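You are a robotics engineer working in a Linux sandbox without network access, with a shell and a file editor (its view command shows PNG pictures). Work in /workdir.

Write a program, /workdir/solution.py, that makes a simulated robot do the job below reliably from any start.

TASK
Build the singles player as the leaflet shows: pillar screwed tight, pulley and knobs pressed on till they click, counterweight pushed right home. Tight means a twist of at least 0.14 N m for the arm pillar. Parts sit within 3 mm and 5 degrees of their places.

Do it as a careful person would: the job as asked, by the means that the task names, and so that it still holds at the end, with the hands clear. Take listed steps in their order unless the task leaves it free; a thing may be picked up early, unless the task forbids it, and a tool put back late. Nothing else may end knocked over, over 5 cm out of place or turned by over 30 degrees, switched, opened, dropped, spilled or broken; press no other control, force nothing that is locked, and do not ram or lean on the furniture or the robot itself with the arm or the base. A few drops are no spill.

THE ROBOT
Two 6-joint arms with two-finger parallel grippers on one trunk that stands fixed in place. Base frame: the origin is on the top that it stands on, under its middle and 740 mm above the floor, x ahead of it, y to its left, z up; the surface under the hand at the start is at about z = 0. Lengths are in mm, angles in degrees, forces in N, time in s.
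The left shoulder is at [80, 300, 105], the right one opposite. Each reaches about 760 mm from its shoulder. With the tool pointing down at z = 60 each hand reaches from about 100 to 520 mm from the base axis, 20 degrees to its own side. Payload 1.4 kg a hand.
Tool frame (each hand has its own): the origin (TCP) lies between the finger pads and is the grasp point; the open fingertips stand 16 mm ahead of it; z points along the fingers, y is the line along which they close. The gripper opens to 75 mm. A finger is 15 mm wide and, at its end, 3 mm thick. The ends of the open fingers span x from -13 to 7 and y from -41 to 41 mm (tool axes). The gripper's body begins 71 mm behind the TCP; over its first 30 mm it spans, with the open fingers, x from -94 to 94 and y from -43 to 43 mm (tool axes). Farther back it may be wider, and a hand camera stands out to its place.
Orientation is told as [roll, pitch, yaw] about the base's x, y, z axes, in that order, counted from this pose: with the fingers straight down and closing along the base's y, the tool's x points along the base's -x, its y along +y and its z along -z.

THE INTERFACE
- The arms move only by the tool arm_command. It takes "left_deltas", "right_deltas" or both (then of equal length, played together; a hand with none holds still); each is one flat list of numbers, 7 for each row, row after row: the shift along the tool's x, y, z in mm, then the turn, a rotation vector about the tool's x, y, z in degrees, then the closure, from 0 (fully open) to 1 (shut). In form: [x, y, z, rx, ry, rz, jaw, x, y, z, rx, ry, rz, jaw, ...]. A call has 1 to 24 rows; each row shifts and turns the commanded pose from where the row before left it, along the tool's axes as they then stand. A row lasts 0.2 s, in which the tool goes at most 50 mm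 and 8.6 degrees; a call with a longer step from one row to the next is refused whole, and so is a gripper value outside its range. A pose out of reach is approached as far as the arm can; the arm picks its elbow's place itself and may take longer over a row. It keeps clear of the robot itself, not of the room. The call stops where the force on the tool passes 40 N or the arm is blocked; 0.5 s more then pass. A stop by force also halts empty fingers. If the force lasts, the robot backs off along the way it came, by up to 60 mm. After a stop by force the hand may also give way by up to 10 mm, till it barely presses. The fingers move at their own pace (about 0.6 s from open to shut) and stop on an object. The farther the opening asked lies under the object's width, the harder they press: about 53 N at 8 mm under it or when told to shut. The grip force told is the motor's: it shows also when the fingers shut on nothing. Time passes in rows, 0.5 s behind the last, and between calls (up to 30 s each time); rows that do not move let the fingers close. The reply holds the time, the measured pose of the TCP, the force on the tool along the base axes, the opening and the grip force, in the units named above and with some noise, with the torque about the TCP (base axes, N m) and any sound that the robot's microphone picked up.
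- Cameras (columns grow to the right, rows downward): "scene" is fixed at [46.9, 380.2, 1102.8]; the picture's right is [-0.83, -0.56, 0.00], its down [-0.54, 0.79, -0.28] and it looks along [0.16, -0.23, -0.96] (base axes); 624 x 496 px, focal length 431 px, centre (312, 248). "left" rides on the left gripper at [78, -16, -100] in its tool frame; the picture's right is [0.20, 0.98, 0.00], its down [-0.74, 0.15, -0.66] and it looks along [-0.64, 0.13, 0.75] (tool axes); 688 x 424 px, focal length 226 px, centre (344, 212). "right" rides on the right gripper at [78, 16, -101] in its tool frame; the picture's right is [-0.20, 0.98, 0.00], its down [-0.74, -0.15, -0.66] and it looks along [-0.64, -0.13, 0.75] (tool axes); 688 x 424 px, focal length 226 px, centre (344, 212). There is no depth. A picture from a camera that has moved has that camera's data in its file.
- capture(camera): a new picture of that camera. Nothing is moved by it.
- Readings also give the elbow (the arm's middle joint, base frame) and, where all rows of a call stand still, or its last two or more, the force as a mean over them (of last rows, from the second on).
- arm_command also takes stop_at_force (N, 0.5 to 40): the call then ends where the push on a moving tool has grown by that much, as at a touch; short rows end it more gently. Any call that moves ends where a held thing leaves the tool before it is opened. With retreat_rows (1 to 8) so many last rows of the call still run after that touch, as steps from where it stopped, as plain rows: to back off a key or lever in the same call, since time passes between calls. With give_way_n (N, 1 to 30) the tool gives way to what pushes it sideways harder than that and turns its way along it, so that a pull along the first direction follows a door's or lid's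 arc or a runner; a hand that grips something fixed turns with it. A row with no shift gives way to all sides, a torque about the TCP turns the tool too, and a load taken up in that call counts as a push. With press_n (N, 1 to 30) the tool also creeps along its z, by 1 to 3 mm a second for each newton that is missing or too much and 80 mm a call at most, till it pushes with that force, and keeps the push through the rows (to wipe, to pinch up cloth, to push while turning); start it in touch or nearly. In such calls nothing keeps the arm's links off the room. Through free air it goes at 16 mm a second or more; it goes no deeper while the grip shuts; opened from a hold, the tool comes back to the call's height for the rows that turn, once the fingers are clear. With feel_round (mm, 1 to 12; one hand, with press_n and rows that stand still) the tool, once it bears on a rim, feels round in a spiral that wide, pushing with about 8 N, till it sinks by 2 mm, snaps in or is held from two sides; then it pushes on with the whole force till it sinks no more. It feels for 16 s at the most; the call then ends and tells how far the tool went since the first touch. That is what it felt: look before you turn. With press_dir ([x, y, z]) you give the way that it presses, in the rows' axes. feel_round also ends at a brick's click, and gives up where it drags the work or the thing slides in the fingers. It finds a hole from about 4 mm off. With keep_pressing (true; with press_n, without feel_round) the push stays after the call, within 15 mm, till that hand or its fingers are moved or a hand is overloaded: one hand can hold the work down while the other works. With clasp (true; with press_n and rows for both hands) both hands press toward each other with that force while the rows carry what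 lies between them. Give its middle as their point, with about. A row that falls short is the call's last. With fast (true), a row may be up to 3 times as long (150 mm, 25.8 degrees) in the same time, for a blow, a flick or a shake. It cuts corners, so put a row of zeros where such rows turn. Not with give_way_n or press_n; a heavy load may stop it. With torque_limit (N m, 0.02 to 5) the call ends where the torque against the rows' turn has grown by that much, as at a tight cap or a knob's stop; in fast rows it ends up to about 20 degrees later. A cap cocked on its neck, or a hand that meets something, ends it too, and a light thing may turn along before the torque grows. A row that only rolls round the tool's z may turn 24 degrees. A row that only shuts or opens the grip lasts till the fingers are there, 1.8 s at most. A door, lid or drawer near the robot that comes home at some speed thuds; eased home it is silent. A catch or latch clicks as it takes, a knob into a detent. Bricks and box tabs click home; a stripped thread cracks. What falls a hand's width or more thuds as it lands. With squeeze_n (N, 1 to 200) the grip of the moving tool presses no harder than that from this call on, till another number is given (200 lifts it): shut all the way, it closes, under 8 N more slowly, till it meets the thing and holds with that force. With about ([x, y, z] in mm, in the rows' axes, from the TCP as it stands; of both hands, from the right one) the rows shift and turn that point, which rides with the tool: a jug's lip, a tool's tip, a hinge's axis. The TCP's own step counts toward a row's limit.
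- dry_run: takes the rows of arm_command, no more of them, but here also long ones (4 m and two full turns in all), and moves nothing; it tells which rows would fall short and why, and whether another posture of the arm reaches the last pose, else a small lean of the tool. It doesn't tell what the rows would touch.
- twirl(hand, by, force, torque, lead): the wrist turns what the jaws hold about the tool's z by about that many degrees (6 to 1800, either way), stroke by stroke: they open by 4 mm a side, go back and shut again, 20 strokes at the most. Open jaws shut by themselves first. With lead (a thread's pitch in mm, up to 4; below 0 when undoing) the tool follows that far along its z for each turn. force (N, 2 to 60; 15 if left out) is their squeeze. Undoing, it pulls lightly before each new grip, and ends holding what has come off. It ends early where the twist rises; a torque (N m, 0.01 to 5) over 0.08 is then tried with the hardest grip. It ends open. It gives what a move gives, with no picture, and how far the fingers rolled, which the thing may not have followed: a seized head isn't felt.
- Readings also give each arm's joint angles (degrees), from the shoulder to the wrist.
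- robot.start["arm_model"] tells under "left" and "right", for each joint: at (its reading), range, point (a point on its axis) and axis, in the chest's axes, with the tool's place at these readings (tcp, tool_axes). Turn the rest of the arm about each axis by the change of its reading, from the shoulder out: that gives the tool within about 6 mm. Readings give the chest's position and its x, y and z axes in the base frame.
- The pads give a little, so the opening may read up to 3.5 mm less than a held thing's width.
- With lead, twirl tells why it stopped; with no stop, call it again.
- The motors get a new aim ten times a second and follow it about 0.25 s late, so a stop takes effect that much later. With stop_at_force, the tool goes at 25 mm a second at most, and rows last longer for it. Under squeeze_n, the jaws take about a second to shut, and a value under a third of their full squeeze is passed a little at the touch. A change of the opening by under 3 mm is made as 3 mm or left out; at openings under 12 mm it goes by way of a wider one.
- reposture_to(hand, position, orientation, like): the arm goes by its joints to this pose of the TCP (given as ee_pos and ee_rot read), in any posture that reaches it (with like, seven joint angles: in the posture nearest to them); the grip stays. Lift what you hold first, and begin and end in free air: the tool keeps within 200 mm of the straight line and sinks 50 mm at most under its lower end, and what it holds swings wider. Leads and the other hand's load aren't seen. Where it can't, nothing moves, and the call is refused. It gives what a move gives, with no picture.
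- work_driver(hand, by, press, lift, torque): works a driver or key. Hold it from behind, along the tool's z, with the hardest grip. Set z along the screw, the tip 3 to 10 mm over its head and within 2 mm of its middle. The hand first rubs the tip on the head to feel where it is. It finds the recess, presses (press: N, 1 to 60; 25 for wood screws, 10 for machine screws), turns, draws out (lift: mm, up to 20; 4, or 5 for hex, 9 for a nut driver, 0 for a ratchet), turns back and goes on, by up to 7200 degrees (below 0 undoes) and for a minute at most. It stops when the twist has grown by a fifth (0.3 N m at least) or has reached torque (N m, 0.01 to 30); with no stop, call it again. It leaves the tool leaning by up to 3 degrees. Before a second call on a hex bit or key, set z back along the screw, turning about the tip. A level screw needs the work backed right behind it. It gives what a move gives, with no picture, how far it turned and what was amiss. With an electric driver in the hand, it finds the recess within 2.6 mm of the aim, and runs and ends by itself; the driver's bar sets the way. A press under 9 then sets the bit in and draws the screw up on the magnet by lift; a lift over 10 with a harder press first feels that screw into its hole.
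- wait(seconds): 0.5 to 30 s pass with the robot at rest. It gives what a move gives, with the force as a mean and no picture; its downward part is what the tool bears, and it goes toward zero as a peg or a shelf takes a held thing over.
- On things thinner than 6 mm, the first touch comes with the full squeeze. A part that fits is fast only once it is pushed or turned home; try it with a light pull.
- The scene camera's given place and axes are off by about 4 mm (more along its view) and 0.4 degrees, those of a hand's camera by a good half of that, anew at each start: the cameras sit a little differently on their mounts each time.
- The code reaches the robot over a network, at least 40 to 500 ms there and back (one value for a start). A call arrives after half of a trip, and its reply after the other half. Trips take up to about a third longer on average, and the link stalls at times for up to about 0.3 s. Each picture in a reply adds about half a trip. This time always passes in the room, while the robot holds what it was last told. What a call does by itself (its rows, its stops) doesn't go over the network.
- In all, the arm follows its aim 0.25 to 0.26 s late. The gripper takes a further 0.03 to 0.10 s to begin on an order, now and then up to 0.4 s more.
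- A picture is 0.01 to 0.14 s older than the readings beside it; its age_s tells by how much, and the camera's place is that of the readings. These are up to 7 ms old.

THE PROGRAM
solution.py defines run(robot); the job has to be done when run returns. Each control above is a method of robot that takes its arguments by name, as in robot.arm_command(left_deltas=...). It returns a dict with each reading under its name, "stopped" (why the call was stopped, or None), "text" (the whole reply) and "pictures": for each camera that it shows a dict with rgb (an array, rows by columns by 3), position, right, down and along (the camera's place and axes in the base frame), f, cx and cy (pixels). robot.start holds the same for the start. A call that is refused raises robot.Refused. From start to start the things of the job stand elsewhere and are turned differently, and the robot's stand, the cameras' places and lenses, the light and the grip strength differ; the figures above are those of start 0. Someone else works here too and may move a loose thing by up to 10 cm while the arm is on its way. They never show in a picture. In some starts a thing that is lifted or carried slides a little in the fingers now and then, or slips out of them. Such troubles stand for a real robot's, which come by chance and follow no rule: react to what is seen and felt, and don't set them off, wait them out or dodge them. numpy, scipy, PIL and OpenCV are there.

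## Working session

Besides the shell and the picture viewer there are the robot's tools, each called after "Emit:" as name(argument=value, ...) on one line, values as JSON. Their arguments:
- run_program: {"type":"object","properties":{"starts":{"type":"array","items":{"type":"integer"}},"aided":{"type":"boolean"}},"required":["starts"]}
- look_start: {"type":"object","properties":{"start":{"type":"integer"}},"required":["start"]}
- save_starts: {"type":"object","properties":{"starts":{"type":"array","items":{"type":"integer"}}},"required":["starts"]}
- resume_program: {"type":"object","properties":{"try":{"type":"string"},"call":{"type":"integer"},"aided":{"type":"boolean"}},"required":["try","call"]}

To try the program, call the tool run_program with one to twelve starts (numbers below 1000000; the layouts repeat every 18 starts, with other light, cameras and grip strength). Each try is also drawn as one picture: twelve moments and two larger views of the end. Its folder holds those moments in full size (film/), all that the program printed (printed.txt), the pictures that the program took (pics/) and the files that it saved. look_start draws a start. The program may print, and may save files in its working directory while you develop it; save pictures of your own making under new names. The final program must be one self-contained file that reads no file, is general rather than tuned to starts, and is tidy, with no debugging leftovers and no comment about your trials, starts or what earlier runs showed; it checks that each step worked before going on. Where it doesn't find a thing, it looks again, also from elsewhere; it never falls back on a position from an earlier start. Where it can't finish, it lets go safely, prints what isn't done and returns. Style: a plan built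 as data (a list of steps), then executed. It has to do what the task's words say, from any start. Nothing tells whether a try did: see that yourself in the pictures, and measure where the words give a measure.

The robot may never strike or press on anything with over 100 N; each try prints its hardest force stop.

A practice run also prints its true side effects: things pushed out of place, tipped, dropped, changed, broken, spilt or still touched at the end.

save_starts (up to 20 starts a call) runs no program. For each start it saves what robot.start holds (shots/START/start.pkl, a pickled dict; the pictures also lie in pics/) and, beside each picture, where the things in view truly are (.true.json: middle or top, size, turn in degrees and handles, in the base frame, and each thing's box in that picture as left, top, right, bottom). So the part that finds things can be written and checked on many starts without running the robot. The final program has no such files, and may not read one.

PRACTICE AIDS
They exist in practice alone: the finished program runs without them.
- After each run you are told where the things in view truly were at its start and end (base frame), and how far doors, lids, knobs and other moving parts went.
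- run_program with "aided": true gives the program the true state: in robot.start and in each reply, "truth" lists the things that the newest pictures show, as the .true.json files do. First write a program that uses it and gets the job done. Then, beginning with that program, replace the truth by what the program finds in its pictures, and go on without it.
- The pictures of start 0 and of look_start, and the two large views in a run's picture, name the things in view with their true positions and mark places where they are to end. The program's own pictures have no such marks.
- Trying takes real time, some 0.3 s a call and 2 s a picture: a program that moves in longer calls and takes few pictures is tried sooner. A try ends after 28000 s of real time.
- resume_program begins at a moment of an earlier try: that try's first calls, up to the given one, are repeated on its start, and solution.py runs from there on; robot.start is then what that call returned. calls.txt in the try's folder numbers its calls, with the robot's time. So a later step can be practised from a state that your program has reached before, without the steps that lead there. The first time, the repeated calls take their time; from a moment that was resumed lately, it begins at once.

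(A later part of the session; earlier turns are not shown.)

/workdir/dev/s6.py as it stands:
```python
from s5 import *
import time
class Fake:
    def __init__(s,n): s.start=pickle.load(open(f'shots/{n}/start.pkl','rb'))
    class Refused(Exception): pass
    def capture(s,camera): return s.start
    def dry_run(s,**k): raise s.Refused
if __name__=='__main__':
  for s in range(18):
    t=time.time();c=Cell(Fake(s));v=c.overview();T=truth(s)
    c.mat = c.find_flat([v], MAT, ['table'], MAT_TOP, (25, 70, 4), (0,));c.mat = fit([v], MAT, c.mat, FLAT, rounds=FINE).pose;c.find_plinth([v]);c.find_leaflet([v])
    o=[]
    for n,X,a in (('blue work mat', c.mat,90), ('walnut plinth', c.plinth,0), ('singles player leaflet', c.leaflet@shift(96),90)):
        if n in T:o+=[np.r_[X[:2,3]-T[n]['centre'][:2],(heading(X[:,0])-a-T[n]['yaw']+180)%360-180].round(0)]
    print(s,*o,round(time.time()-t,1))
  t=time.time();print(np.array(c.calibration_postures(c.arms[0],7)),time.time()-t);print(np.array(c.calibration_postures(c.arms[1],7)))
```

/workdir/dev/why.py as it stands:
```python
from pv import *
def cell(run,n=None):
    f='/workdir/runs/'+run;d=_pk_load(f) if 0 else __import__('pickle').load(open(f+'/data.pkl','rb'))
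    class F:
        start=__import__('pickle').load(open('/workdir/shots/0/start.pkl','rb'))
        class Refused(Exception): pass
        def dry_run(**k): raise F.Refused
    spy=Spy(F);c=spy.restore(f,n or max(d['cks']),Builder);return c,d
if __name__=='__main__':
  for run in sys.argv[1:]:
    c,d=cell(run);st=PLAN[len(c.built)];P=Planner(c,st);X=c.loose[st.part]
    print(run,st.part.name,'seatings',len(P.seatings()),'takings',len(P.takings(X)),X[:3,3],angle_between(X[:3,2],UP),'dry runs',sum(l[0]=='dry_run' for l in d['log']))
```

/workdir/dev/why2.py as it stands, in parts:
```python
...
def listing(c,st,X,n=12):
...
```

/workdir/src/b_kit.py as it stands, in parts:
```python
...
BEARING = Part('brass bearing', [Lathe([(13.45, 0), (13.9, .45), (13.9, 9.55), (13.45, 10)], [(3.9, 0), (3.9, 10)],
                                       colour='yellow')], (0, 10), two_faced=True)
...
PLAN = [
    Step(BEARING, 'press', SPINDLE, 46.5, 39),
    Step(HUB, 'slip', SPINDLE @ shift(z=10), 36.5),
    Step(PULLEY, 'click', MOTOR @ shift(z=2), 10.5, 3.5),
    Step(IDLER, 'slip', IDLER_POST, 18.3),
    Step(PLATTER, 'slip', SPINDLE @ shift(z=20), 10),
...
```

```bash
cd /workdir; grep -h "STOPPED" runs/0{17,20,22}_*/log.txt | sed -E 's/.*STOPPED //; s/[0-9]+(\.[0-9]+)?/N/g; s/(left|right)/S/' | sort | uniq -c | sort -rn; grep -n -B4 -A6 "STOPPED.*\(held\|left the\)" runs/022_start49/log.txt | grep -v "sank and" | cut -c1-230 | head -60
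```

```text
     25 stopped in row N (S hand): the torque grew by the amount asked; the commanded pose is 
     24 stopped in row N (S hand): the torque grew by the amount asked; the commanded pose is n
     21 stopped in row N (S hand): it sank and bears again, or is held from two sides; the comm
     14 stopped in row N (S hand): it sank and bears again, or is held from two sides; the com
      7 stopped in row N (S hand): the torque grew by the amount asked; the commanded pose is
      4 stopped in row N (S hand): the held thing left the tool; the commanded pose is now the 
      1 stopped in row N (S hand): the held thing left the tool; the commanded pose is now the
      1 stopped in row N (S hand): the held thing left the tool; the commanded pose is now th
      1 stopped in row N (S hand): the arm was blocked (arm near the robot's body); the comman
80-[245 t459] plan spoked platter left final cost [0. 0.] q [-45.  34.  82.  57.  93.  49.] [  6.   0. 113.  58.  87.   1.]
81-[247 t465] study platter merit [0.76 0.65] change [-2.3  2.   0.   0.   0.   0.2] at [367. 569.  13.] 0  TRUE [368.0, 565.0, 13.0] yaw 89.0 tilt 0
82-[252 t472] grasp left lean 8 width -0.5 miss [ 0.1 -1.3 -0.3 -0.2  0.   0.2]
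83-[254 t473]   held sup 0.64 890 slid [ 0.3  0.8 -0.6  0.  -0.2  0. ] 
84:   [255] arm_command : stopped in row 24 (left hand): the held thing left the tool; the commanded pose is now the measured one | STOPPED stopped in row 24 (left hand): the held thing left the tool; the commanded pose is now the
85-[255 t480] TROUBLE spoked platter the left arm was stopped on its way
86-[258 t482]   seat sup [0.6] [-0.3 -0.2 -0.5 -0.1  0.4  0.1]
87-[258 t482] check platter merit [0.28 0.27] GONE fast False  TRUE rel[5.  7.8 7. ] yaw -16.0 tilt 18 plinth [358.0, 252.0] -11.0
88-[258 t482] TROUBLE spoked platter the spoked platter is not in its place
89-[268 t508] find spoked platter 4 0.29 [339. 236.  51.] 0  TRUE rel[5.  7.8 7. ] yaw -16.0 tilt 18
90-[304 t606] find spoked platter 14 0.19 [475. 272.  51.] 0  TRUE rel[5.  7.8 7. ] yaw -16.0 tilt 18
--
201-    [703] creep 21.0 True short 20.1 lateral [ 0.6 -0.5 -0.2] rot [-0.4  1.  -0.2]
202-[704 t1487]   held sup 0.72 232 slid [-1.7  0.7 -0.7  0.7  8.2 -0.1]  TRUE rel[-0.7 -3.4 20.8] yaw -57.0 tilt 3
203-[704 t1487]   seat sup [0.47 0.47 0.47 0.47 0.47 0.47 0.47] [ 0.   0.   0.2 -0.2  0.4  0. ]
204-    [709] creep 14.0 False short 17.0 lateral [-0.1 -0.4  0. ] rot [-0.4  2.   0. ]
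206-    [714] push 4 short 9.8 miss [-4.3  1.7 -8.1 -0.3 -0.4 -0.4] f [-2. -1. 11.] 
207-[714 t1502] enter 9.8 of 16.5
208-[717 t1505]   held sup 0.69 232 slid [-1.9  0.7 -0.5  0.7  8.3 -0.1]  TRUE rel[-0.1 -0.6 26.8] yaw -57.0 tilt 2
209-[717 t1505]   seat sup [0.45 0.45 0.29 0.45 0.45 0.45 0.45] [-0.4 -0.2  0.  -0.3  0.3 -0.1]
210-    [719] creep 21.0 True short 21.5 lateral [ 1.5 -0.3 -0.4] rot [-0.3  1.1 -0.4]
211-[720 t1508]   held sup 0.69 232 slid [-2.   0.8 -0.5  0.7  8.4 -0.1]  TRUE rel[-0.4 -2.  22.8] yaw -56.0 tilt 3
--
220-    [739] creep 21.0 True short 21.4 lateral [ 0.7 -0.8 -0.2] rot [-0.3  0.8  0.1]
221-[740 t1546]   held sup 0.7 232 slid [-2.2  0.9 -0.4  0.7  8.5 -0.1]  TRUE rel[-2.1 -3.1 22.8] yaw -56.0 tilt 3
222-[740 t1546]   seat sup [0.45 0.45 0.28 0.45 0.45 0.45 0.45] [ 0.6 -0.5  0.3 -0.2  0.3 -0.2]
223-    [747] creep 14.0 False short 16.9 lateral [ 0.4 -0.1 -0.1] rot [-0.7  2.3 -0.2]
225-    [752] push 4 short 9.3 miss [-4.9  0.4 -7.5 -0.2 -0.5 -0.5] f [ 0. -1. 11.] 
226-[752 t1565] enter 9.3 of 16.5
227-[754 t1568] TROUBLE singles adapter the singles adapter does not go on
228-[757 t1574]   held sup 0.71 236 slid [-1.5  0.7 -1.8  1.8 12.7 -0.4] 
229-    [761] push 3 short 3.7 miss [-0.3  0.3 -3.4 -0.1  0.1 -0.2] f [ 1.  0. 13.] 
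230-[765 t1583] study adapter merit [0.86 0.8 ] change [ 1.2 -0.7  0.   0.   0.   0. ] at [162.  73.   7.] 0  TRUE [160.0, 74.0, 7.0] yaw -131.0 tilt 0
--
240-[800 t1626] plan arm pillar left final cost [0. 0.] q [ 72.  15. 109.  46.  87.   3.] [-3. 33. 73. 65. 87.  0.]
241-[805 t1643] study pillar merit [0.61 0.6 ] change [2.  0.5 0.  0.  0.  0. ] at [164.  -7.  15.] 0  TRUE [163.0, -6.0, 27.0] yaw -36.0 tilt 0
242-[808 t1648] grasp left lean 7 width -1.6 miss [ 0.7  0.1  1.1 -0.1  0.1 -0.3]
243-[810 t1649]   held sup 0.64 238 slid [-0.1  0.9 -1.1  0.   0.   0. ] 
244:   [811] arm_command : stopped in row 6 (left hand): the held thing left the tool; the commanded pose is now the measured one | STOPPED stopped in row 6 (left hand): the held thing left the tool; the commanded pose is now the 
245-[811 t1652] TROUBLE arm pillar the left arm was stopped on its way
246-[825 t1691] find arm pillar 4 0.71 [151. -25.  13.] 90  TRUE [144.0, -33.0, 13.0] yaw -39.0 tilt 90
247-[846 t1691] plan arm pillar right to [160.   0.   2.] cost [0.7 3.2] q [ 81. -18. 153.   4. 109.  26.] [ 45.  14. 128.  37.  50.  92.]
248-[850 t1705] study pillar merit [0.75 0.69] change [ 0.   0.2 -2.2 -1.1  0.   0. ] at [153. -24.  13.] 90  TRUE [144.0, -33.0, 13.0] yaw -39.0 tilt 90
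249-[854 t1711] grasp right lean 45 width -1.6 miss [-0.4 -0.3  0.7  0.2 -0.2  0.3]
250-[856 t1712]   held sup 0.77 308 slid [ 0.1 -0.6 -0.5  0.   0.   0. ] 
```

```bash
cd /workdir; for d in runs/017_start29 runs/017_start32 runs/020_start40 runs/020_start42 runs/020_start44 runs/022_start47 runs/022_start52; do echo "== $d"; grep -B4 -A5 -m1 -E "left the tool|stopped: None" $d/log.txt | grep -E "plan|grasp|find|left the|TROUBLE" | cut -c1-170; done; cat runs/022_start47/calls.txt | sed -n 140,150p | cut -c1-200
```

```text
== runs/017_start29
[144 t245] plan brass bearing right final cost [0.1 0.1] q [ 72. -16. 143.  56.  90.  26.] [ -3.  16. 100.  67.  90.  82.]
[150 t313] TROUBLE brass bearing the right arm was stopped: None
[227 t316] plan brass bearing right final cost [0.2 0.2] q [ 74.  -6. 138.  59.  88.  13.] [ -7.  18. 100.  67.  83.  78.]
[233 t358] grasp right lean 8 width -1.3 miss [ 0.   1.4 -0.2 -0.3  0.  -0.1]
== runs/017_start32
[90 t249] plan brass bearing left final cost [0.2 0. ] q [-52. -28. 151.  39.  69. -39.] [ 5. 24. 89. 63. 88.  1.]
[98 t280] TROUBLE brass bearing the left arm was stopped: None
[102 t283] plan brass bearing left final cost [0.2 0.2] q [-40. -20. 145.  44.  80. -50.] [-6. 24. 92. 69. 80. 80.]
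[108 t291] grasp left lean 22 width -2.1 miss [-0.2  1.8  0.4  0.   0.   0. ]
== runs/020_start40
[1344 t1799] TROUBLE tone arm the tone arm does not go on
   [1345] arm_command : head pan, tilt: [18.6, 61.9] | stopped in row 5 (left hand): the held thing left the tool; the commanded pose is now the measured one | STOPPED st
== runs/020_start42
== runs/020_start44
[290 t477] plan spoked platter right final cost [0.3 0.3] q [ 49.  54.  49.  54. 107.  34.] [ 12. -23. 134.  42.  98.  14.]
[298 t492] grasp right lean 30 width -0.4 miss [ 0.5 -0.8  0.7 -0.4 -0.1  0.1]
   [301] arm_command : stopped in row 13 (right hand): the held thing left the tool; the commanded pose is now the measured one | STOPPED stopped in row 13 (right hand): 
[301 t498] TROUBLE spoked platter the right arm was stopped on its way
[315 t540] find spoked platter 4 0.38 [434. -89.  24.] 8  TRUE [431.0, -90.0, 45.0] yaw -169.0 tilt 22
[351 t648] find spoked platter 14 0.28 [ 410. -117.   51.] 0  TRUE [431.0, -90.0, 45.0] yaw -169.0 tilt 22
[390 t768] find spoked platter 14 0.43 [ 440. -100.   13.] 0  TRUE [431.0, -90.0, 45.0] yaw -169.0 tilt 22
[426 t868] find spoked platter 14 0.42 [432. -92.  13.] 0  TRUE [431.0, -90.0, 45.0] yaw -169.0 tilt 22
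== runs/022_start47
== runs/022_start52
140 227.9 s dry_run
141 228.0 s dry_run
142 228.0 s dry_run
143 228.1 s dry_run
144 228.2 s dry_run
145 228.3 s dry_run
146 231.3 s arm_command
147 232.1 s reposture_to
148 233.1 s arm_command
149 234.7 s arm_command
150 235.0 s dry_run
```

```bash
cd /workdir; grep -n "left the tool" runs/0{17,20,22}_*/log.txt | cut -c1-90; for d in runs/020_start40 runs/020_start42 runs/022_start47 runs/022_start52; do echo "== $d"; grep -B4 -A4 -m1 -E "arm was stopped" $d/log.txt | cut -c1-330; done
```

```text
runs/020_start40/log.txt:823:   [1345] arm_command : head pan, tilt: [18.6, 61.9] | stoppe
runs/020_start44/log.txt:93:   [301] arm_command : stopped in row 13 (right hand): the hel
runs/022_start49/log.txt:84:   [255] arm_command : stopped in row 24 (left hand): the held
runs/022_start49/log.txt:244:   [811] arm_command : stopped in row 6 (left hand): the held
runs/022_start51/log.txt:88:   [289] arm_command : stopped in row 5 (left hand): the held 
runs/022_start55/log.txt:129:   [511] arm_command : stopped in row 5 (left hand): the held
== runs/020_start40
   [174] arm_command : head pan, tilt: [18.6, 61.9]
[175 t351] study hub merit [0.77 0.67] change [-0.3  2.4  0.   0.   0.   0. ] at [148. 389.   5.] 0  TRUE [148.0, 386.0, 10.0] yaw 161.0 tilt 0
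   [176] arm_command : left hand out of reach, approached as far as the arm can: row 2 (row 2: the arm would meet the robot's body; short by 7.0 mm and 0.0 degrees) | head pan, tilt: [18.6, 61.9]
   [177] reposture_to hand=left position=[140.6, 389.3000000000001, 47.799999999999926] orientation=[np.float64(1.3999999999999957), np.float64(-8.500000000000018), np.float64(87.60000000000002)] : head pan, tilt: [18.6, 61.9]
[177 t354] TROUBLE platter hub the left arm was stopped
   [178] arm_command squeeze_n=200 : head pan, tilt: [18.6, 61.9]
   [179] arm_command : head pan, tilt: [18.6, 61.9]
[220 t357] plan platter hub left final cost [0.1 0.1] q [-31. -25. 149.  55.  91. -48.] [ 15.  14. 100.  64.  91.  78.]
   [222] arm_command : head pan, tilt: [18.6, 61.9]
== runs/020_start42
== checkpoint 131: built 1
[142 t318] plan platter hub left final cost [0.1 0. ] q [ 39. -33. 152.  57.  96.  40.] [45. 25. 84. 64. 91.  3.]
[145 t325] study hub merit [0.84 0.76] change [1.3 1.2 0.  0.  0.  0. ] at [136. 223.   5.] 0  TRUE [135.0, 222.0, 10.0] yaw -28.0 tilt 0
   [146] arm_command : left hand out of reach, approached as far as the arm can: row 1 (row 1: the arm would meet the robot's body; short by 6.0 mm and 1.0 degrees)
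[147 t326] TROUBLE platter hub the left arm was stopped
[164 t329] plan platter hub left final cost [0.1 0.1] q [ 33. -24. 149.  57.  91.  33.] [ 52.  24.  87.  70.  91. -80.]
[167 t332] study hub merit [0.84 0.77] change [-0.4 -0.5  0.   0.   0.   0. ] at [135. 223.   5.] 0  TRUE [135.0, 222.0, 10.0] yaw -28.0 tilt 0
[170 t337] grasp left lean 0 width -1.0 miss [-0.3  0.8  0.1 -0.2  0.3  0.1]
[172 t339]   held sup 0.73 461 slid [ 0.   0.3 -0.7  0.   0.   0. ] 
== runs/022_start47
gauge [-4.67 -6.68  0.    0.    0.    0.8 ] [ 0.5  0.   0.1  2.6  2.4 -5.6  0.4  0.2  0.6 13.6 -1.3 -2.5  0.  -0.8] [ 0.2 -0.2 -0.6 -3.   0.   0.9  0.5  0.1  0.4 -9.   3.6 -0.8 -0.1 -0.3]
== checkpoint 83: built 0
[144 t213] plan brass bearing right final cost [0.1 0.1] q [ 75. -15. 143.  56.  90.  15.] [ -3.  16. 100.  67.  90.  82.]
   [146] arm_command : right hand out of reach, approached as far as the arm can: row 12 (row 12: the arm would meet the robot's body; short by 8.0 mm and 5.0 degrees)
[147 t232] TROUBLE brass bearing the right arm was stopped on its way
[212 t235] plan brass bearing right final cost [0.1 0.1] q [ 75. -15. 143.  56.  90.  15.] [ -3.  16. 100.  67.  90.  82.]
[215 t242] study bearing merit [0.89 0.84] change [0.4 0.3 0.  0.  0.  0. ] at [  74. -157.    5.] 0  TRUE [68.0, -163.0, 5.0] yaw 46.0 tilt 0
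[218 t246] grasp right lean 0 width -1.1 miss [-0.6 -0.2  0.2  0.2  0.  -0.1]
[220 t247]   held sup 0.82 206 slid [-0.6 -0.2 -0.5  0.   0.   0. ] 
== runs/022_start52
[152 t300] check bearing merit [0.8  0.78] [ 0.4 -0.1  0.1  0.3  0.2  0. ] fast False  TRUE rel[ 0.1 -0.1  0. ] yaw -142.0 tilt 0 plinth [340.0, 260.0] -90.0
== checkpoint 152: built 1
[154 t300] plan platter hub left final cost [0.4 0.1] q [  4. -38. 153.  54.  92. -44.] [ -7.   7. 109.  64.  92.  67.]
   [156] arm_command : stopped in row 14 (left hand): the arm was blocked (arm near the robot's body); the commanded pose is now the measured one | STOPPED stopped in row 14 (left hand): the arm was blocked (arm near the robot's body); the comman
[156 t304] TROUBLE platter hub the left arm was stopped on its way
[160 t307] plan platter hub left final cost [0.5 0.2] q [-33. -25. 149.  54.  83.  23.] [-12.   6. 112.  64.  84.  77.]
[164 t315] study hub merit [0.73 0.69] change [ 1.5  0.9 -0.2  0.8 -0.2  0. ] at [183. 327.  10.] 11  TRUE [181.0, 326.0, 15.0] yaw 108.0 tilt 11
[169 t322] grasp left lean 9 width -2.0 miss [ 0.2 -0.1 -0.9 -0.1  0.9  0.2]
[171 t323]   held sup 0.74 455 slid [0.2 0.3 0.  0.  0.  0. ] 
```

```bash
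cd /workdir; head -30 runs/021_start3/log.txt | cut -c1-200 | grep -v "^\[.*find [^b]"; echo; grep -E "bearing" runs/022_start57/log.txt | head -12 | cut -c1-200; cat dev/why2.py; grep -E "bearing" runs/022_start51/log.txt | head -8 | cut -c1-200
```

```text
[81 t242] find brass bearing 32 0.77 [140. 357.  10.] 22  TRUE [141.0, 356.0, 10.0] yaw -169.0 tilt 22
[81 t242] TROUBLE brass bearing no hand can get at the brass bearing
[91 t293] find brass bearing 3 0.73 [140. 357.   9.] 19  TRUE [141.0, 356.0, 10.0] yaw -169.0 tilt 22
[91 t293] TROUBLE brass bearing no hand can get at the brass bearing
[100 t317] find brass bearing 4 0.78 [139. 359.   9.] 20  TRUE [141.0, 356.0, 10.0] yaw -169.0 tilt 22
[100 t317] TROUBLE brass bearing no hand can get at the brass bearing
[112 t353] find brass bearing 4 0.83 [140. 357.   9.] 18  TRUE [141.0, 356.0, 10.0] yaw -169.0 tilt 22
[112 t353] TROUBLE brass bearing no hand can get at the brass bearing
FAILED brass bearing no hand can get at the brass bearing
from s9 import *
import collections
def diag(P,hold,way=UP,reach=HOVER):
    arm, own = hold.arm, Obstacles(placed(P.part.solids, hold.pose));m=np.full(6,99.)
    for back in (0, reach, reach / 2):
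        q = arm.solve(shift(*way * back) @ hold.tool, 1.5)
        if q is None: return None
        hand, links = arm.body(q, hold.width + SLACK);O=P.obstacles[arm]
        m=np.minimum(m,[O.room(hand[:2],20,-99),own.room(hand,20,-99),O.room(hand[2:],20,-99),O.room(links[1:],20,-99),Obstacles(links[:2]).room(hand,50,-99),99])
    return m[:5]
def listing(c,st,X,n=12):
    P=Planner(c,st);X=squared(st.part,X);out=[]
    for side in st.part.sides or np.arange(0,360,15):
        for lean,G in P.bites.items():
            grip=rz(side)@G;T=X@grip
            if T[2,2]>-STEEPEST or abs(T[2,1])>.6: continue
            for arm in c.arms:
                if np.isfinite(P.awkwardness(arm,T)):
                    m=diag(P,Hold(arm,X,grip,st.part.width(side),0))
                    if m is not None: out.append(((m-(1,2,5,8,6)).min(),arm.name,side,lean,m.round(1),arm.solve(T).round(0),T[2,1].round(2)))
    out.sort(key=lambda o:-o[0]);print(st.part.name,len(out))
    for o in out[:n]: print('  ',round(o[0],1),*o[1:])
if __name__=='__main__':
    c=world(3)
    listing(c,PLAN[0],c.loose[BEARING]);print(len(Planner(c,PLAN[0]).seatings()));del c.loose[BEARING],c.loose[HUB]
    listing(c,PLAN[2],c.loose[PULLEY]);print(c.loose[PULLEY])
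[81 t207] find brass bearing 32 0.72 [206. 281.   5.] 0  TRUE [207.0, 278.0, 13.0] yaw -3.0 tilt 0
[81 t207] TROUBLE brass bearing no hand can get at the brass bearing
[95 t250] find brass bearing 4 0.89 [206. 278.  13.] 0  TRUE [207.0, 278.0, 13.0] yaw -3.0 tilt 0
[107 t250] plan brass bearing left final cost [0.1 0. ] q [  5. -26. 146.  50.  91.  19.] [ 31.  11. 105.  53.  88.   0.]
[111 t259] study bearing merit [0.89 0.85] change [0.1 0.3 0.  0.  0.  0. ] at [206. 278.  13.] 0  TRUE [207.0, 278.0, 13.0] yaw -3.0 tilt 0
[153 t320] check bearing merit [0.79 0.77] [-0.5  0.2  0.5  0.4 -0.2  0. ] fast False  TRUE rel[-0.9 -1.1  0. ] yaw -48.0 tilt 1 plinth [370.0, 135.0] 0.0head: cannot open 'runs/021_start3/log.txt' for reading: No such file or directory
```

View /workdir/runs/022_start57/pics/000_scene.png

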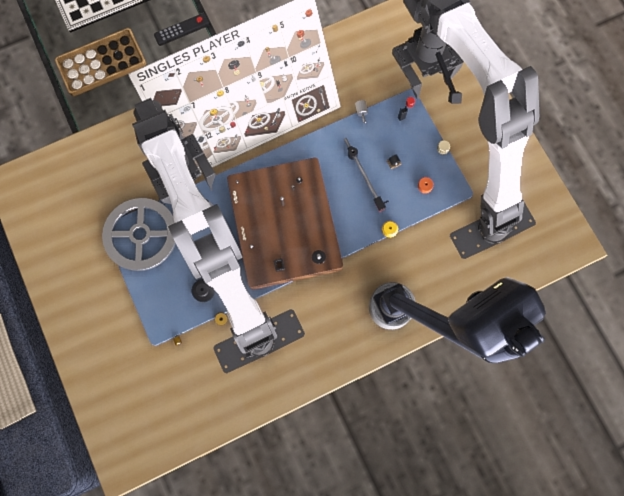

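```bash
cd /workdir; export OMP_NUM_THREADS=1 OPENBLAS_NUM_THREADS=1; cat runs/021_start3/printed.txt | head -40 | cut -c1-200; cat dev/s9.py | head -40; cat > dev/w3.py <<'E'
from why import cell
from why2 import *
c,d=cell('022_start57',81);X=c.loose[BEARING];print(X)
listing(c,PLAN[0],X,25)
E
python3 dev/w3.py
```

```text
from s6 import *
def world(s):
    c=Builder(Fake(s));T=truth(s);true_fix(c,T)
    for p in PARTS:
        if p.name in T:
            X=true_pose(p,T[p.name],c);c.loose[p]=X if 3<T[p.name]['tilt']<60 or p is WEIGHT else c.laid(p,X,p.middle(X))
    return c
def lean(h): T=h.tool;return int(round(np.degrees(np.arcsin(T[2,0]))))
if __name__=='__main__':
  for s in map(int,sys.argv[1:]):
    c=world(s);out=[];t=time.time()
    for st in PLAN:
        o=st.part.name.split()[-1][:5]+':'
        if st.part in c.loose:
          for n in range(4):
            try: a,b,fin=Planner(c,st).next_carry(c.loose[st.part])
            except Trouble as e: o+='!!'+str(e);break
            o+=f'{a.arm.name[0].upper()}{lean(a)}/{lean(b)}'+('' if fin else f'@{b.pose[0,3]:.0f},{b.pose[1,3]:.0f}>')
            if fin:break
            X=b.pose;c.loose[st.part]=c.laid(st.part,untilted(squared(st.part,X) if X[2,2]<.7 else X),st.part.middle(X))
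          try:
            if st.how=='squeeze': h=Planner(c,st).pinch(19);o+=f'+{h.arm.name[0]}{lean(h)}'
            if st.how=='screw': h=Planner(c,st).strokes();o+=f'+{h[0].arm.name[0]}{lean(h[0])}x{len(h)}'
          except Trouble as e: o+='!!'+str(e)
          del c.loose[st.part]
        c.built.append(st);out.append(o)
    print(s,*out,round(time.time()-t))
[[  0.93   0.02  -0.38 142.18]
 [ -0.01   1.     0.02 356.69]
 [  0.38  -0.01   0.93   5.11]
 [  0.     0.     0.     1.  ]]
brass bearing 187
   -6.2 left 45 52.5 [ 1.3  5.5  0.7 20.  -0.2] [-45.  17. 130.  71.  83. -17.] -0.27
   -8.3 left 30 52.5 [ 1.6  5.5 12.  20.  -2.3] [-35.  13. 131.  70.  88. -17.] -0.19
   -9.0 left 60 52.5 [ 1.1  5.5 -4.  18.2 -0.6] [-55.  21. 129.  72.  78. -16.] -0.33
   -10.7 left 0 67.5 [-9.7  5.5 -5.1  1.  -4.7] [-10.  24. 131.  70. 101. -13.] -0.0
   -12.4 left 60 45.0 [-0.4  5.5  1.6 20.  -6.4] [-57.  13. 133.  68.  77. -15.] -0.33
   -13.0 left 15 52.5 [ 2.6  5.5 19.1 20.  -7. ] [-24.   9. 133.  68.  93. -17.] -0.1
   -13.2 left 45 45.0 [ 1.1  5.5 14.4 20.  -7.2] [-47.   9. 134.  67.  82. -17.] -0.27
   -13.4 left 75 45.0 [-1.3  5.5 -3.7 20.  -7.4] [-67.  17. 134.  69.  73. -14.] -0.37
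   -16.4 left 15 67.5 [ -6.6   5.  -11.4  -6.7   0.8] [-21.  26. 128.  72.  95. -14.] -0.1
   -16.6 left 30 45.0 [  2.3   5.5  20.   20.  -10.6] [-36.   5. 135.  66.  87. -18.] -0.19
   -18.7 left 345 67.5 [ -9.5   5.  -11.4   0.9 -12.7] [  1.  22. 134.  68. 107. -11.] 0.1
   -18.9 left 120 15.0 [ -1.    5.5  19.5  20.  -12.9] [-99. -14. 153.  60.  66.   8.] -0.33
   -19.4 left 135 30.0 [ -6.    5.5 -14.4  13.  -10. ] [-109.   10.  150.   61.   64.    5.] -0.27
   -19.4 left 135 22.5 [ -3.8   5.5  -0.3  20.  -13.4] [-109.   -2.  153.   60.   65.    9.] -0.27
   -19.6 left 120 22.5 [ -2.4   5.5   7.6  20.  -13.6] [-99.  -2. 150.  60.  65.   4.] -0.33
   -19.7 left 0 52.5 [  3.2   5.5  20.   20.  -13.7] [-12.   6. 136.  67.  99. -17.] -0.0
   -20.1 left 15 45.0 [  1.9   5.5  20.   20.  -14.1] [-25.   2. 137.  65.  92. -19.] -0.1
   -20.6 left 120 30.0 [ -6.    5.5  -7.7  20.  -14.6] [-99.   8. 147.  62.  65.   0.] -0.33
   -20.7 left 60 37.5 [ -0.1   5.5  16.7  20.  -14.7] [-58.   5. 137.  65.  76. -15.] -0.33
   -21.4 left 75 37.5 [ -1.1   5.5   9.1  20.  -15.4] [-68.   9. 138.  66.  72. -13.] -0.37
   -21.5 left 90 45.0 [ -1.8   5.5 -16.5  10.2 -12.4] [-77.  21. 135.  69.  69. -12.] -0.38
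   -21.5 left 45 37.5 [  1.5   5.5  20.   20.  -15.5] [-48.   1. 138.  65.  81. -17.] -0.27
   -21.9 left 75 52.5 [ -4.    5.5 -16.9   7.2  -2.6] [-65.  25. 130.  72.  73. -15.] -0.37
   -22.4 left 105 0.0 [ -1.6   5.5  20.   20.  -16.4] [-89. -38. 157.  61.  70.  10.] -0.37
   -22.5 left 105 7.5 [ -1.6   5.5  20.   20.  -16.5] [-90. -26. 155.  60.  68.   6.] -0.37cat: runs/021_start3/printed.txt: No such file or directory
```

```bash
cd /workdir; ls runs/018_start3 runs/019_start3 runs/021_start3; for r in 018 019; do echo == $r; head -c 2500 runs/${r}_start3/printed.txt; done; tail -42 runs/019_start3/solution.py
```

```text
runs/018_start3:
pics

runs/019_start3:
calls.txt
film
film.png
pics
printed.txt
solution.py

runs/021_start3:
pics
== 018
== 019
0.0 52.5 [3.0, 6.0, 20.0, 20.0, -8.0] True True
7.5 45.0 [2.0, 6.0, 20.0, 20.0, -11.0] False False
7.5 52.5 [3.0, 6.0, 20.0, 20.0, -4.0] True True
15.0 45.0 [2.0, 6.0, 20.0, 20.0, -9.0] False False
15.0 52.5 [3.0, 6.0, 20.0, 20.0, -1.0] True True
22.5 45.0 [2.0, 6.0, 20.0, 20.0, -7.0] False False
22.5 52.5 [3.0, 6.0, 17.0, 20.0, 1.0] True True
30.0 37.5 [3.0, 6.0, 20.0, 20.0, -13.0] False False
30.0 45.0 [3.0, 6.0, 20.0, 20.0, -5.0] False False
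30.0 52.5 [2.0, 6.0, 12.0, 20.0, 3.0] True True
37.5 37.5 [3.0, 6.0, 20.0, 20.0, -12.0] False False
37.5 45.0 [2.0, 6.0, 20.0, 20.0, -3.0] False False
37.5 52.5 [2.0, 6.0, 6.0, 20.0, 4.0] True True
45.0 37.5 [2.0, 6.0, 20.0, 20.0, -11.0] False False
45.0 45.0 [1.0, 6.0, 14.0, 20.0, -2.0] False False
45.0 52.5 [2.0, 6.0, 1.0, 20.0, 4.0] True True
52.5 37.5 [1.0, 6.0, 20.0, 20.0, -11.0] False False
52.5 45.0 [1.0, 6.0, 8.0, 20.0, -2.0] False False
52.5 52.5 [2.0, 6.0, -4.0, 20.0, 4.0] True True
60.0 37.5 [0.0, 6.0, 15.0, 20.0, -10.0] False False
60.0 45.0 [-0.0, 6.0, 2.0, 20.0, -2.0] True True
60.0 52.5 [2.0, 6.0, -4.0, 18.0, 3.0] True True
67.5 37.5 [-0.0, 6.0, 11.0, 20.0, -11.0] False False
67.5 45.0 [-1.0, 6.0, -2.0, 20.0, -3.0] False False
75.0 37.5 [-1.0, 6.0, 9.0, 20.0, -13.0] False False
75.0 45.0 [-1.0, 6.0, -3.0, 20.0, -5.0] False False
97.5 0.0 [-1.0, 6.0, 20.0, 20.0, -14.0] False False
105.0 7.5 [-1.0, 6.0, 20.0, 20.0, -9.0] False False
105.0 15.0 [-1.0, 6.0, 20.0, 20.0, -13.0] False False
105.0 22.5 [-1.0, 6.0, 17.0, 20.0, -14.0] False False
112.5 7.5 [-1.0, 6.0, 20.0, 20.0, -12.0] False False
112.5 15.0 [-1.0, 6.0, 20.0, 20.0, -10.0] False False
112.5 22.5 [-1.0, 6.0, 13.0, 20.0, -11.0] False False
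120.0 15.0 [-1.0, 6.0, 18.0, 20.0, -9.0] False False
352.5 52.5 [3.0, 6.0, 20.0, 20.0, -12.0] False False
                    self.seek([part], self.last_at)
                if part not in self.loose:
                    break
                self.last_at = part.middle(self.loose[part])
                if not self.on_post(step, self.loose[part]):
                    self.bring(step)
                elif self.finish(step):
                    del self.loose[part]
                    self.built.append(step)
                    return
            except Trouble as error:
                trouble = error
        raise Trouble(trouble or f'the {part.name} could not be found or fitted')

    def prepare(self):
        self.get_bearings()
        self.calibrate()
        self.seek(PARTS, known=self.views)

    def clear_hands(self):
        for arm in self.arms:
            self.park(arm)


def run(robot):
    builder = Builder(robot)
    try:
        builder.prepare()
        for step in PLAN:
            builder.carry_out(step)
    except (Trouble, robot.Refused) as trouble:
        left = ', '.join(step.part.name for step in PLAN if step not in builder.built)
        print(f'Stopped, as {trouble}. Not fitted: {left}.')
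    builder.clear_hands()

def run(robot):
    arm=Arm(robot,'left')
    for side,lean,m,(above,between,there) in [(0.0, 52.5, [3.0, 6.0, 20.0, 20.0, -8.0], [[-14.8, 2.9, 128.9, 78.4, 97.7, -12.7], [-14.8, 5.4, 131.6, 73.1, 97.7, -12.7], [-14.8, 8.5, 134.0, 67.7, 97.7, -12.7]]), (7.5, 45.0, [2.0, 6.0, 20.0, 20.0, -11.0], [[-21.6, -3.1, 130.4, 76.2, 93.5, -14.4], [-21.7, -0.8, 133.6, 70.8, 93.6, -14.5], [-21.7, 2.0, 136.4, 65.2, 93.6, -14.5]]), (7.5, 52.5, [3.0, 6.0, 20.0, 20.0, -4.0], [[-20.3, 4.3, 127.6, 79.1, 94.7, -12.8], [-20.4, 6.8, 130.3, 73.8, 94.7, -12.8], [-20.4, 9.9, 132.6, 68.5, 94.7, -12.8]]), (15.0, 45.0, [2.0, 6.0, 20.0, 20.0, -9.0], [[-27.1, -1.5, 129.4, 76.8, 90.7, -14.1], [-27.1, 0.8, 132.5, 71.4, 90.7, -14.1], [-27.2, 3.6, 135.2, 65.9, 90.7, -14.2]]), (15.0, 52.5, [3.0, 6.0, 20.0, 20.0, -1.0], [[-25.8, 5.8, 126.5, 79.7, 91.8, -12.8], [-25.8, 8.3, 129.1, 74.5, 91.8, -12.8], [-25.9, 11.3, 131.4, 69.3, 91.8, -12.8]]), (22.5, 45.0, [2.0, 6.0, 20.0, 20.0, -7.0], [[-32.5, 0.1, 128.6, 77.3, 87.8, -13.7], [-32.5, 2.4, 131.6, 72.0, 87.8, -13.7], [-32.6, 5.3, 134.2, 66.5, 87.9, -13.7]]), (22.5, 52.5, [3.0, 6.0, 17.0, 20.0, 1.0], [[-31.2, 7.3, 125.6, 80.3, 88.9, -12.7], [-31.2, 9.9, 128.2, 75.2, 88.9, -12.8], [-31.2, 12.9, 130.4, 70.0, 88.9, -12.8]]), (30.0, 37.5, [3.0, 6.0, 20.0, 20.0, -13.0], [[-39.4, -6.0, 131.0, 75.4, 84.0, -13.9], [-39.4, -3.9, 134.3, 69.9, 84.0, -14.0], [-39.5, -1.3, 137.3, 64.3, 84.0, -14.0]]), (30.0, 45.0, [3.0, 6.0, 20.0, 20.0, -5.0], [[-37.8, 1.7, 128.0, 77.8, 85.1, -13.1], [-37.8, 4.1, 130.9, 72.5, 85.1, -13.2], [-37.8, 7.0, 133.4, 67.1, 85.1, -13.2]]), (30.0, 52.5, [2.0, 6.0, 12.0, 20.0, 3.0], [[-36.4, 8.9, 125.0, 80.9, 86.0, -12.6], [-36.5, 11.5, 127.4, 75.8, 86.1, -12.6], [-36.5, 14.6, 129.5, 70.7, 86.1, -12.7]]), (37.5, 37.5, [3.0,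 6.0, 20.0, 20.0, -12.0], [[-44.5, -4.4, 130.7, 75.8, 81.4, -13.0], [-44.6, -2.2, 133.9, 70.4, 81.4, -13.0], [-44.6, 0.5, 136.8, 64.7, 81.4, -13.1]]), (37.5, 45.0, [2.0, 6.0, 20.0, 20.0, -3.0], [[-42.9, 3.3, 127.6, 78.3, 82.4, -12.5], [-43.0, 5.8, 130.4, 73.0, 82.4, -12.6], [-43.0, 8.8, 132.8, 67.7, 82.4, -12.6]]), (37.5, 52.5, [2.0, 6.0, 6.0, 20.0, 4.0], [[-41.6, 10.4, 124.6, 81.4, 83.3, -12.4], [-41.7, 13.2, 126.9, 76.4, 83.3, -12.4], [-41.7, 16.3, 128.9, 71.3, 83.3, -12.4]]), (45.0, 37.5, [2.0, 6.0, 20.0, 20.0, -11.0], [[-49.6, -2.9, 130.6, 76.1, 78.9, -11.9], [-49.7, -0.5, 133.7, 70.7, 79.0, -12.0], [-49.7, 2.3, 136.4, 65.1, 79.0, -12.0]]), (45.0, 45.0, [1.0, 6.0, 14.0, 20.0, -2.0], [[-48.0, 4.9, 127.5, 78.7, 79.8, -11.9], [-48.1, 7.5, 130.1, 73.5, 79.8, -11.9], [-48.2, 10.5, 132.4, 68.1, 79.8, -12.0]]), (45.0, 52.5, [2.0, 6.0, 1.0, 20.0, 4.0], [[-46.8, 12.0, 124.5, 81.9, 80.6, -12.1], [-46.8, 14.9, 126.6, 76.9, 80.6, -12.1], [-46.9, 18.1, 128.4, 71.9, 80.6, -12.2]]), (52.5, 37.5, [1.0, 6.0, 20.0, 20.0, -11.0], [[-54.6, -1.4, 130.7, 76.5, 76.6, -10.8], [-54.6, 1.1, 133.6, 71.0, 76.6, -10.8], [-54.7, 4.1, 136.2, 65.5, 76.6, -10.9]]), (52.5, 45.0, [1.0, 6.0, 8.0, 20.0, -2.0], [[-53.1, 6.4, 127.6, 79.0, 77.2, -11.1], [-53.1, 9.1, 130.1, 73.8, 77.3, -11.2], [-53.2, 12.3, 132.2, 68.5, 77.3, -11.2]]), (52.5, 52.5, [2.0, 6.0, -4.0, 20.0, 4.0], [[-51.8, 13.6, 124.6, 82.2, 78.0, -11.7], [-51.9, 16.5, 126.6, 77.2, 78.0, -11.8], [-51.9, 19.9, 128.2, 72.3, 78.0, -11.8]]), (60.0, 37.5, [0.0, 6.0, 15.0, 20.0, -10.0], [[-59.5, 0.1, 131.0, 76.7, 74.3, -9.6], [-59.6, 2.7, 133.8, 71.3, 74.3, -9.6], [-59.6, 5.8, 136.3, 65.7, 74.4, -9.7]]), (60.0, 45.0, [-0.0, 6.0, 2.0, 20.0, -2.0], [[-58.1, 7.9, 127.9, 79.3, 74.8, -10.3], [-58.1, 10.8, 130.3, 74.1, 74.9, -10.4], [-58.2, 14.1, 132.2, 68.8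, 74.9, -10.4]]), (60.0, 52.5, [2.0, 6.0, -4.0, 18.0, 3.0], [[-56.8, 15.1, 124.9, 82.5, 75.5, -11.3], [-56.9, 18.2, 126.8, 77.5, 75.5, -11.3], [-56.9, 21.6, 128.2, 72.6, 75.5, -11.4]]), (67.5, 37.5, [-0.0, 6.0, 11.0, 20.0, -11.0], [[-64.4, 1.4, 131.5, 76.8, 72.1, -8.3], [-64.4, 4.2, 134.2, 71.4, 72.2, -8.4], [-64.5, 7.5, 136.5, 65.8, 72.2, -8.4]]), (67.5, 45.0, [-1.0, 6.0, -2.0, 20.0, -3.0], [[-63.0, 9.3, 128.5, 79.4, 72.5, -9.5], [-63.1, 12.3, 130.7, 74.2, 72.6, -9.5], [-63.1, 15.8, 132.5, 69.0, 72.6, -9.6]]), (75.0, 37.5, [-1.0, 6.0, 9.0, 20.0, -13.0], [[-69.2, 2.7, 132.3, 76.9, 70.1, -6.9], [-69.3, 5.6, 134.8, 71.4, 70.1, -7.0], [-69.4, 9.1, 137.0, 65.8, 70.2, -7.1]]), (75.0, 45.0, [-1.0, 6.0, -3.0, 20.0, -5.0], [[-67.9, 10.7, 129.3, 79.4, 70.4, -8.5], [-68.0, 13.9, 131.3, 74.2, 70.4, -8.5], [-68.1, 17.5, 132.9, 69.0, 70.4, -8.6]]), (97.5, 0.0, [-1.0, 6.0, 20.0, 20.0, -14.0], [[-83.5, -41.6, 148.0, 70.7, 68.9, 14.5], [-83.6, -40.9, 152.6, 65.5, 68.8, 14.3], [-83.8, -39.5, 157.0, 59.7, 68.8, 14.2]]), (105.0, 7.5, [-1.0, 6.0, 20.0, 20.0, -9.0], [[-88.6, -31.3, 146.7, 71.6, 66.8, 13.6], [-88.7, -29.6, 150.9, 65.8, 66.8, 13.4], [-88.8, -27.1, 154.8, 59.4, 66.8, 13.3]]), (105.0, 15.0, [-1.0, 6.0, 20.0, 20.0, -13.0], [[-89.5, -21.3, 144.6, 72.1, 65.5, 9.3], [-89.6, -18.8, 148.3, 66.0, 65.5, 9.2], [-89.7, -15.6, 151.7, 59.4, 65.5, 9.1]]), (105.0, 22.5, [-1.0, 6.0, 17.0, 20.0, -14.0], [[-89.7, -11.6, 142.3, 73.1, 64.6, 5.6], [-89.8, -8.5, 145.4, 66.9, 64.6, 5.5], [-89.9, -4.8, 148.2, 60.5, 64.6, 5.4]]), (112.5, 7.5, [-1.0, 6.0, 20.0, 20.0, -12.0], [[-92.3, -31.4, 147.5, 72.2, 66.3, 17.1], [-92.4, -29.6, 151.7, 66.3, 66.3, 16.9], [-92.6, -26.9, 155.5, 59.8, 66.4, 16.8]]), (112.5, 15.0, [-1.0, 6.0, 20.0, 20.0, -10.0], [[-93.8, -21.3, 145.7, 72.5, 64.7, 12.2], [-93.9, -18.6, 149.3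, 66.3, 64.8, 12.1], [-94.0, -15.2, 152.6, 59.6, 64.8, 12.0]]), (112.5, 22.5, [-1.0, 6.0, 13.0, 20.0, -11.0], [[-94.3, -11.4, 143.6, 73.2, 63.6, 8.1], [-94.4, -8.1, 146.7, 66.9, 63.7, 8.0], [-94.5, -4.1, 149.3, 60.3, 63.7, 7.9]]), (120.0, 15.0, [-1.0, 6.0, 18.0, 20.0, -9.0], [[-98.1, -21.4, 146.9, 73.0, 64.2, 15.1], [-98.2, -18.6, 150.5, 66.6, 64.2, 15.0], [-98.3, -15.0, 153.7, 59.8, 64.2, 14.9]]), (352.5, 52.5, [3.0, 6.0, 20.0, 20.0, -12.0], [[-9.1, 1.5, 130.3, 77.8, 100.6, -12.4], [-9.1, 4.1, 133.1, 72.4, 100.6, -12.5], [-9.1, 7.3, 135.5, 66.8, 100.7, -12.5]])]:
        above=np.array(above)
        stations = [arm.q, np.r_[arm.q[0], AFAR], np.r_[above[0], AFAR], raised(arm, above, 60)]
        path=[*(q for a, b in zip(stations, stations[1:]) for q in np.linspace(a, b, 5)[1:]), above, np.array(between), np.array(there)]
        print(side,lean,m,arm.allows(path,3),arm.allows(path,1))head: cannot open 'runs/018_start3/printed.txt' for reading: No such file or directory
```

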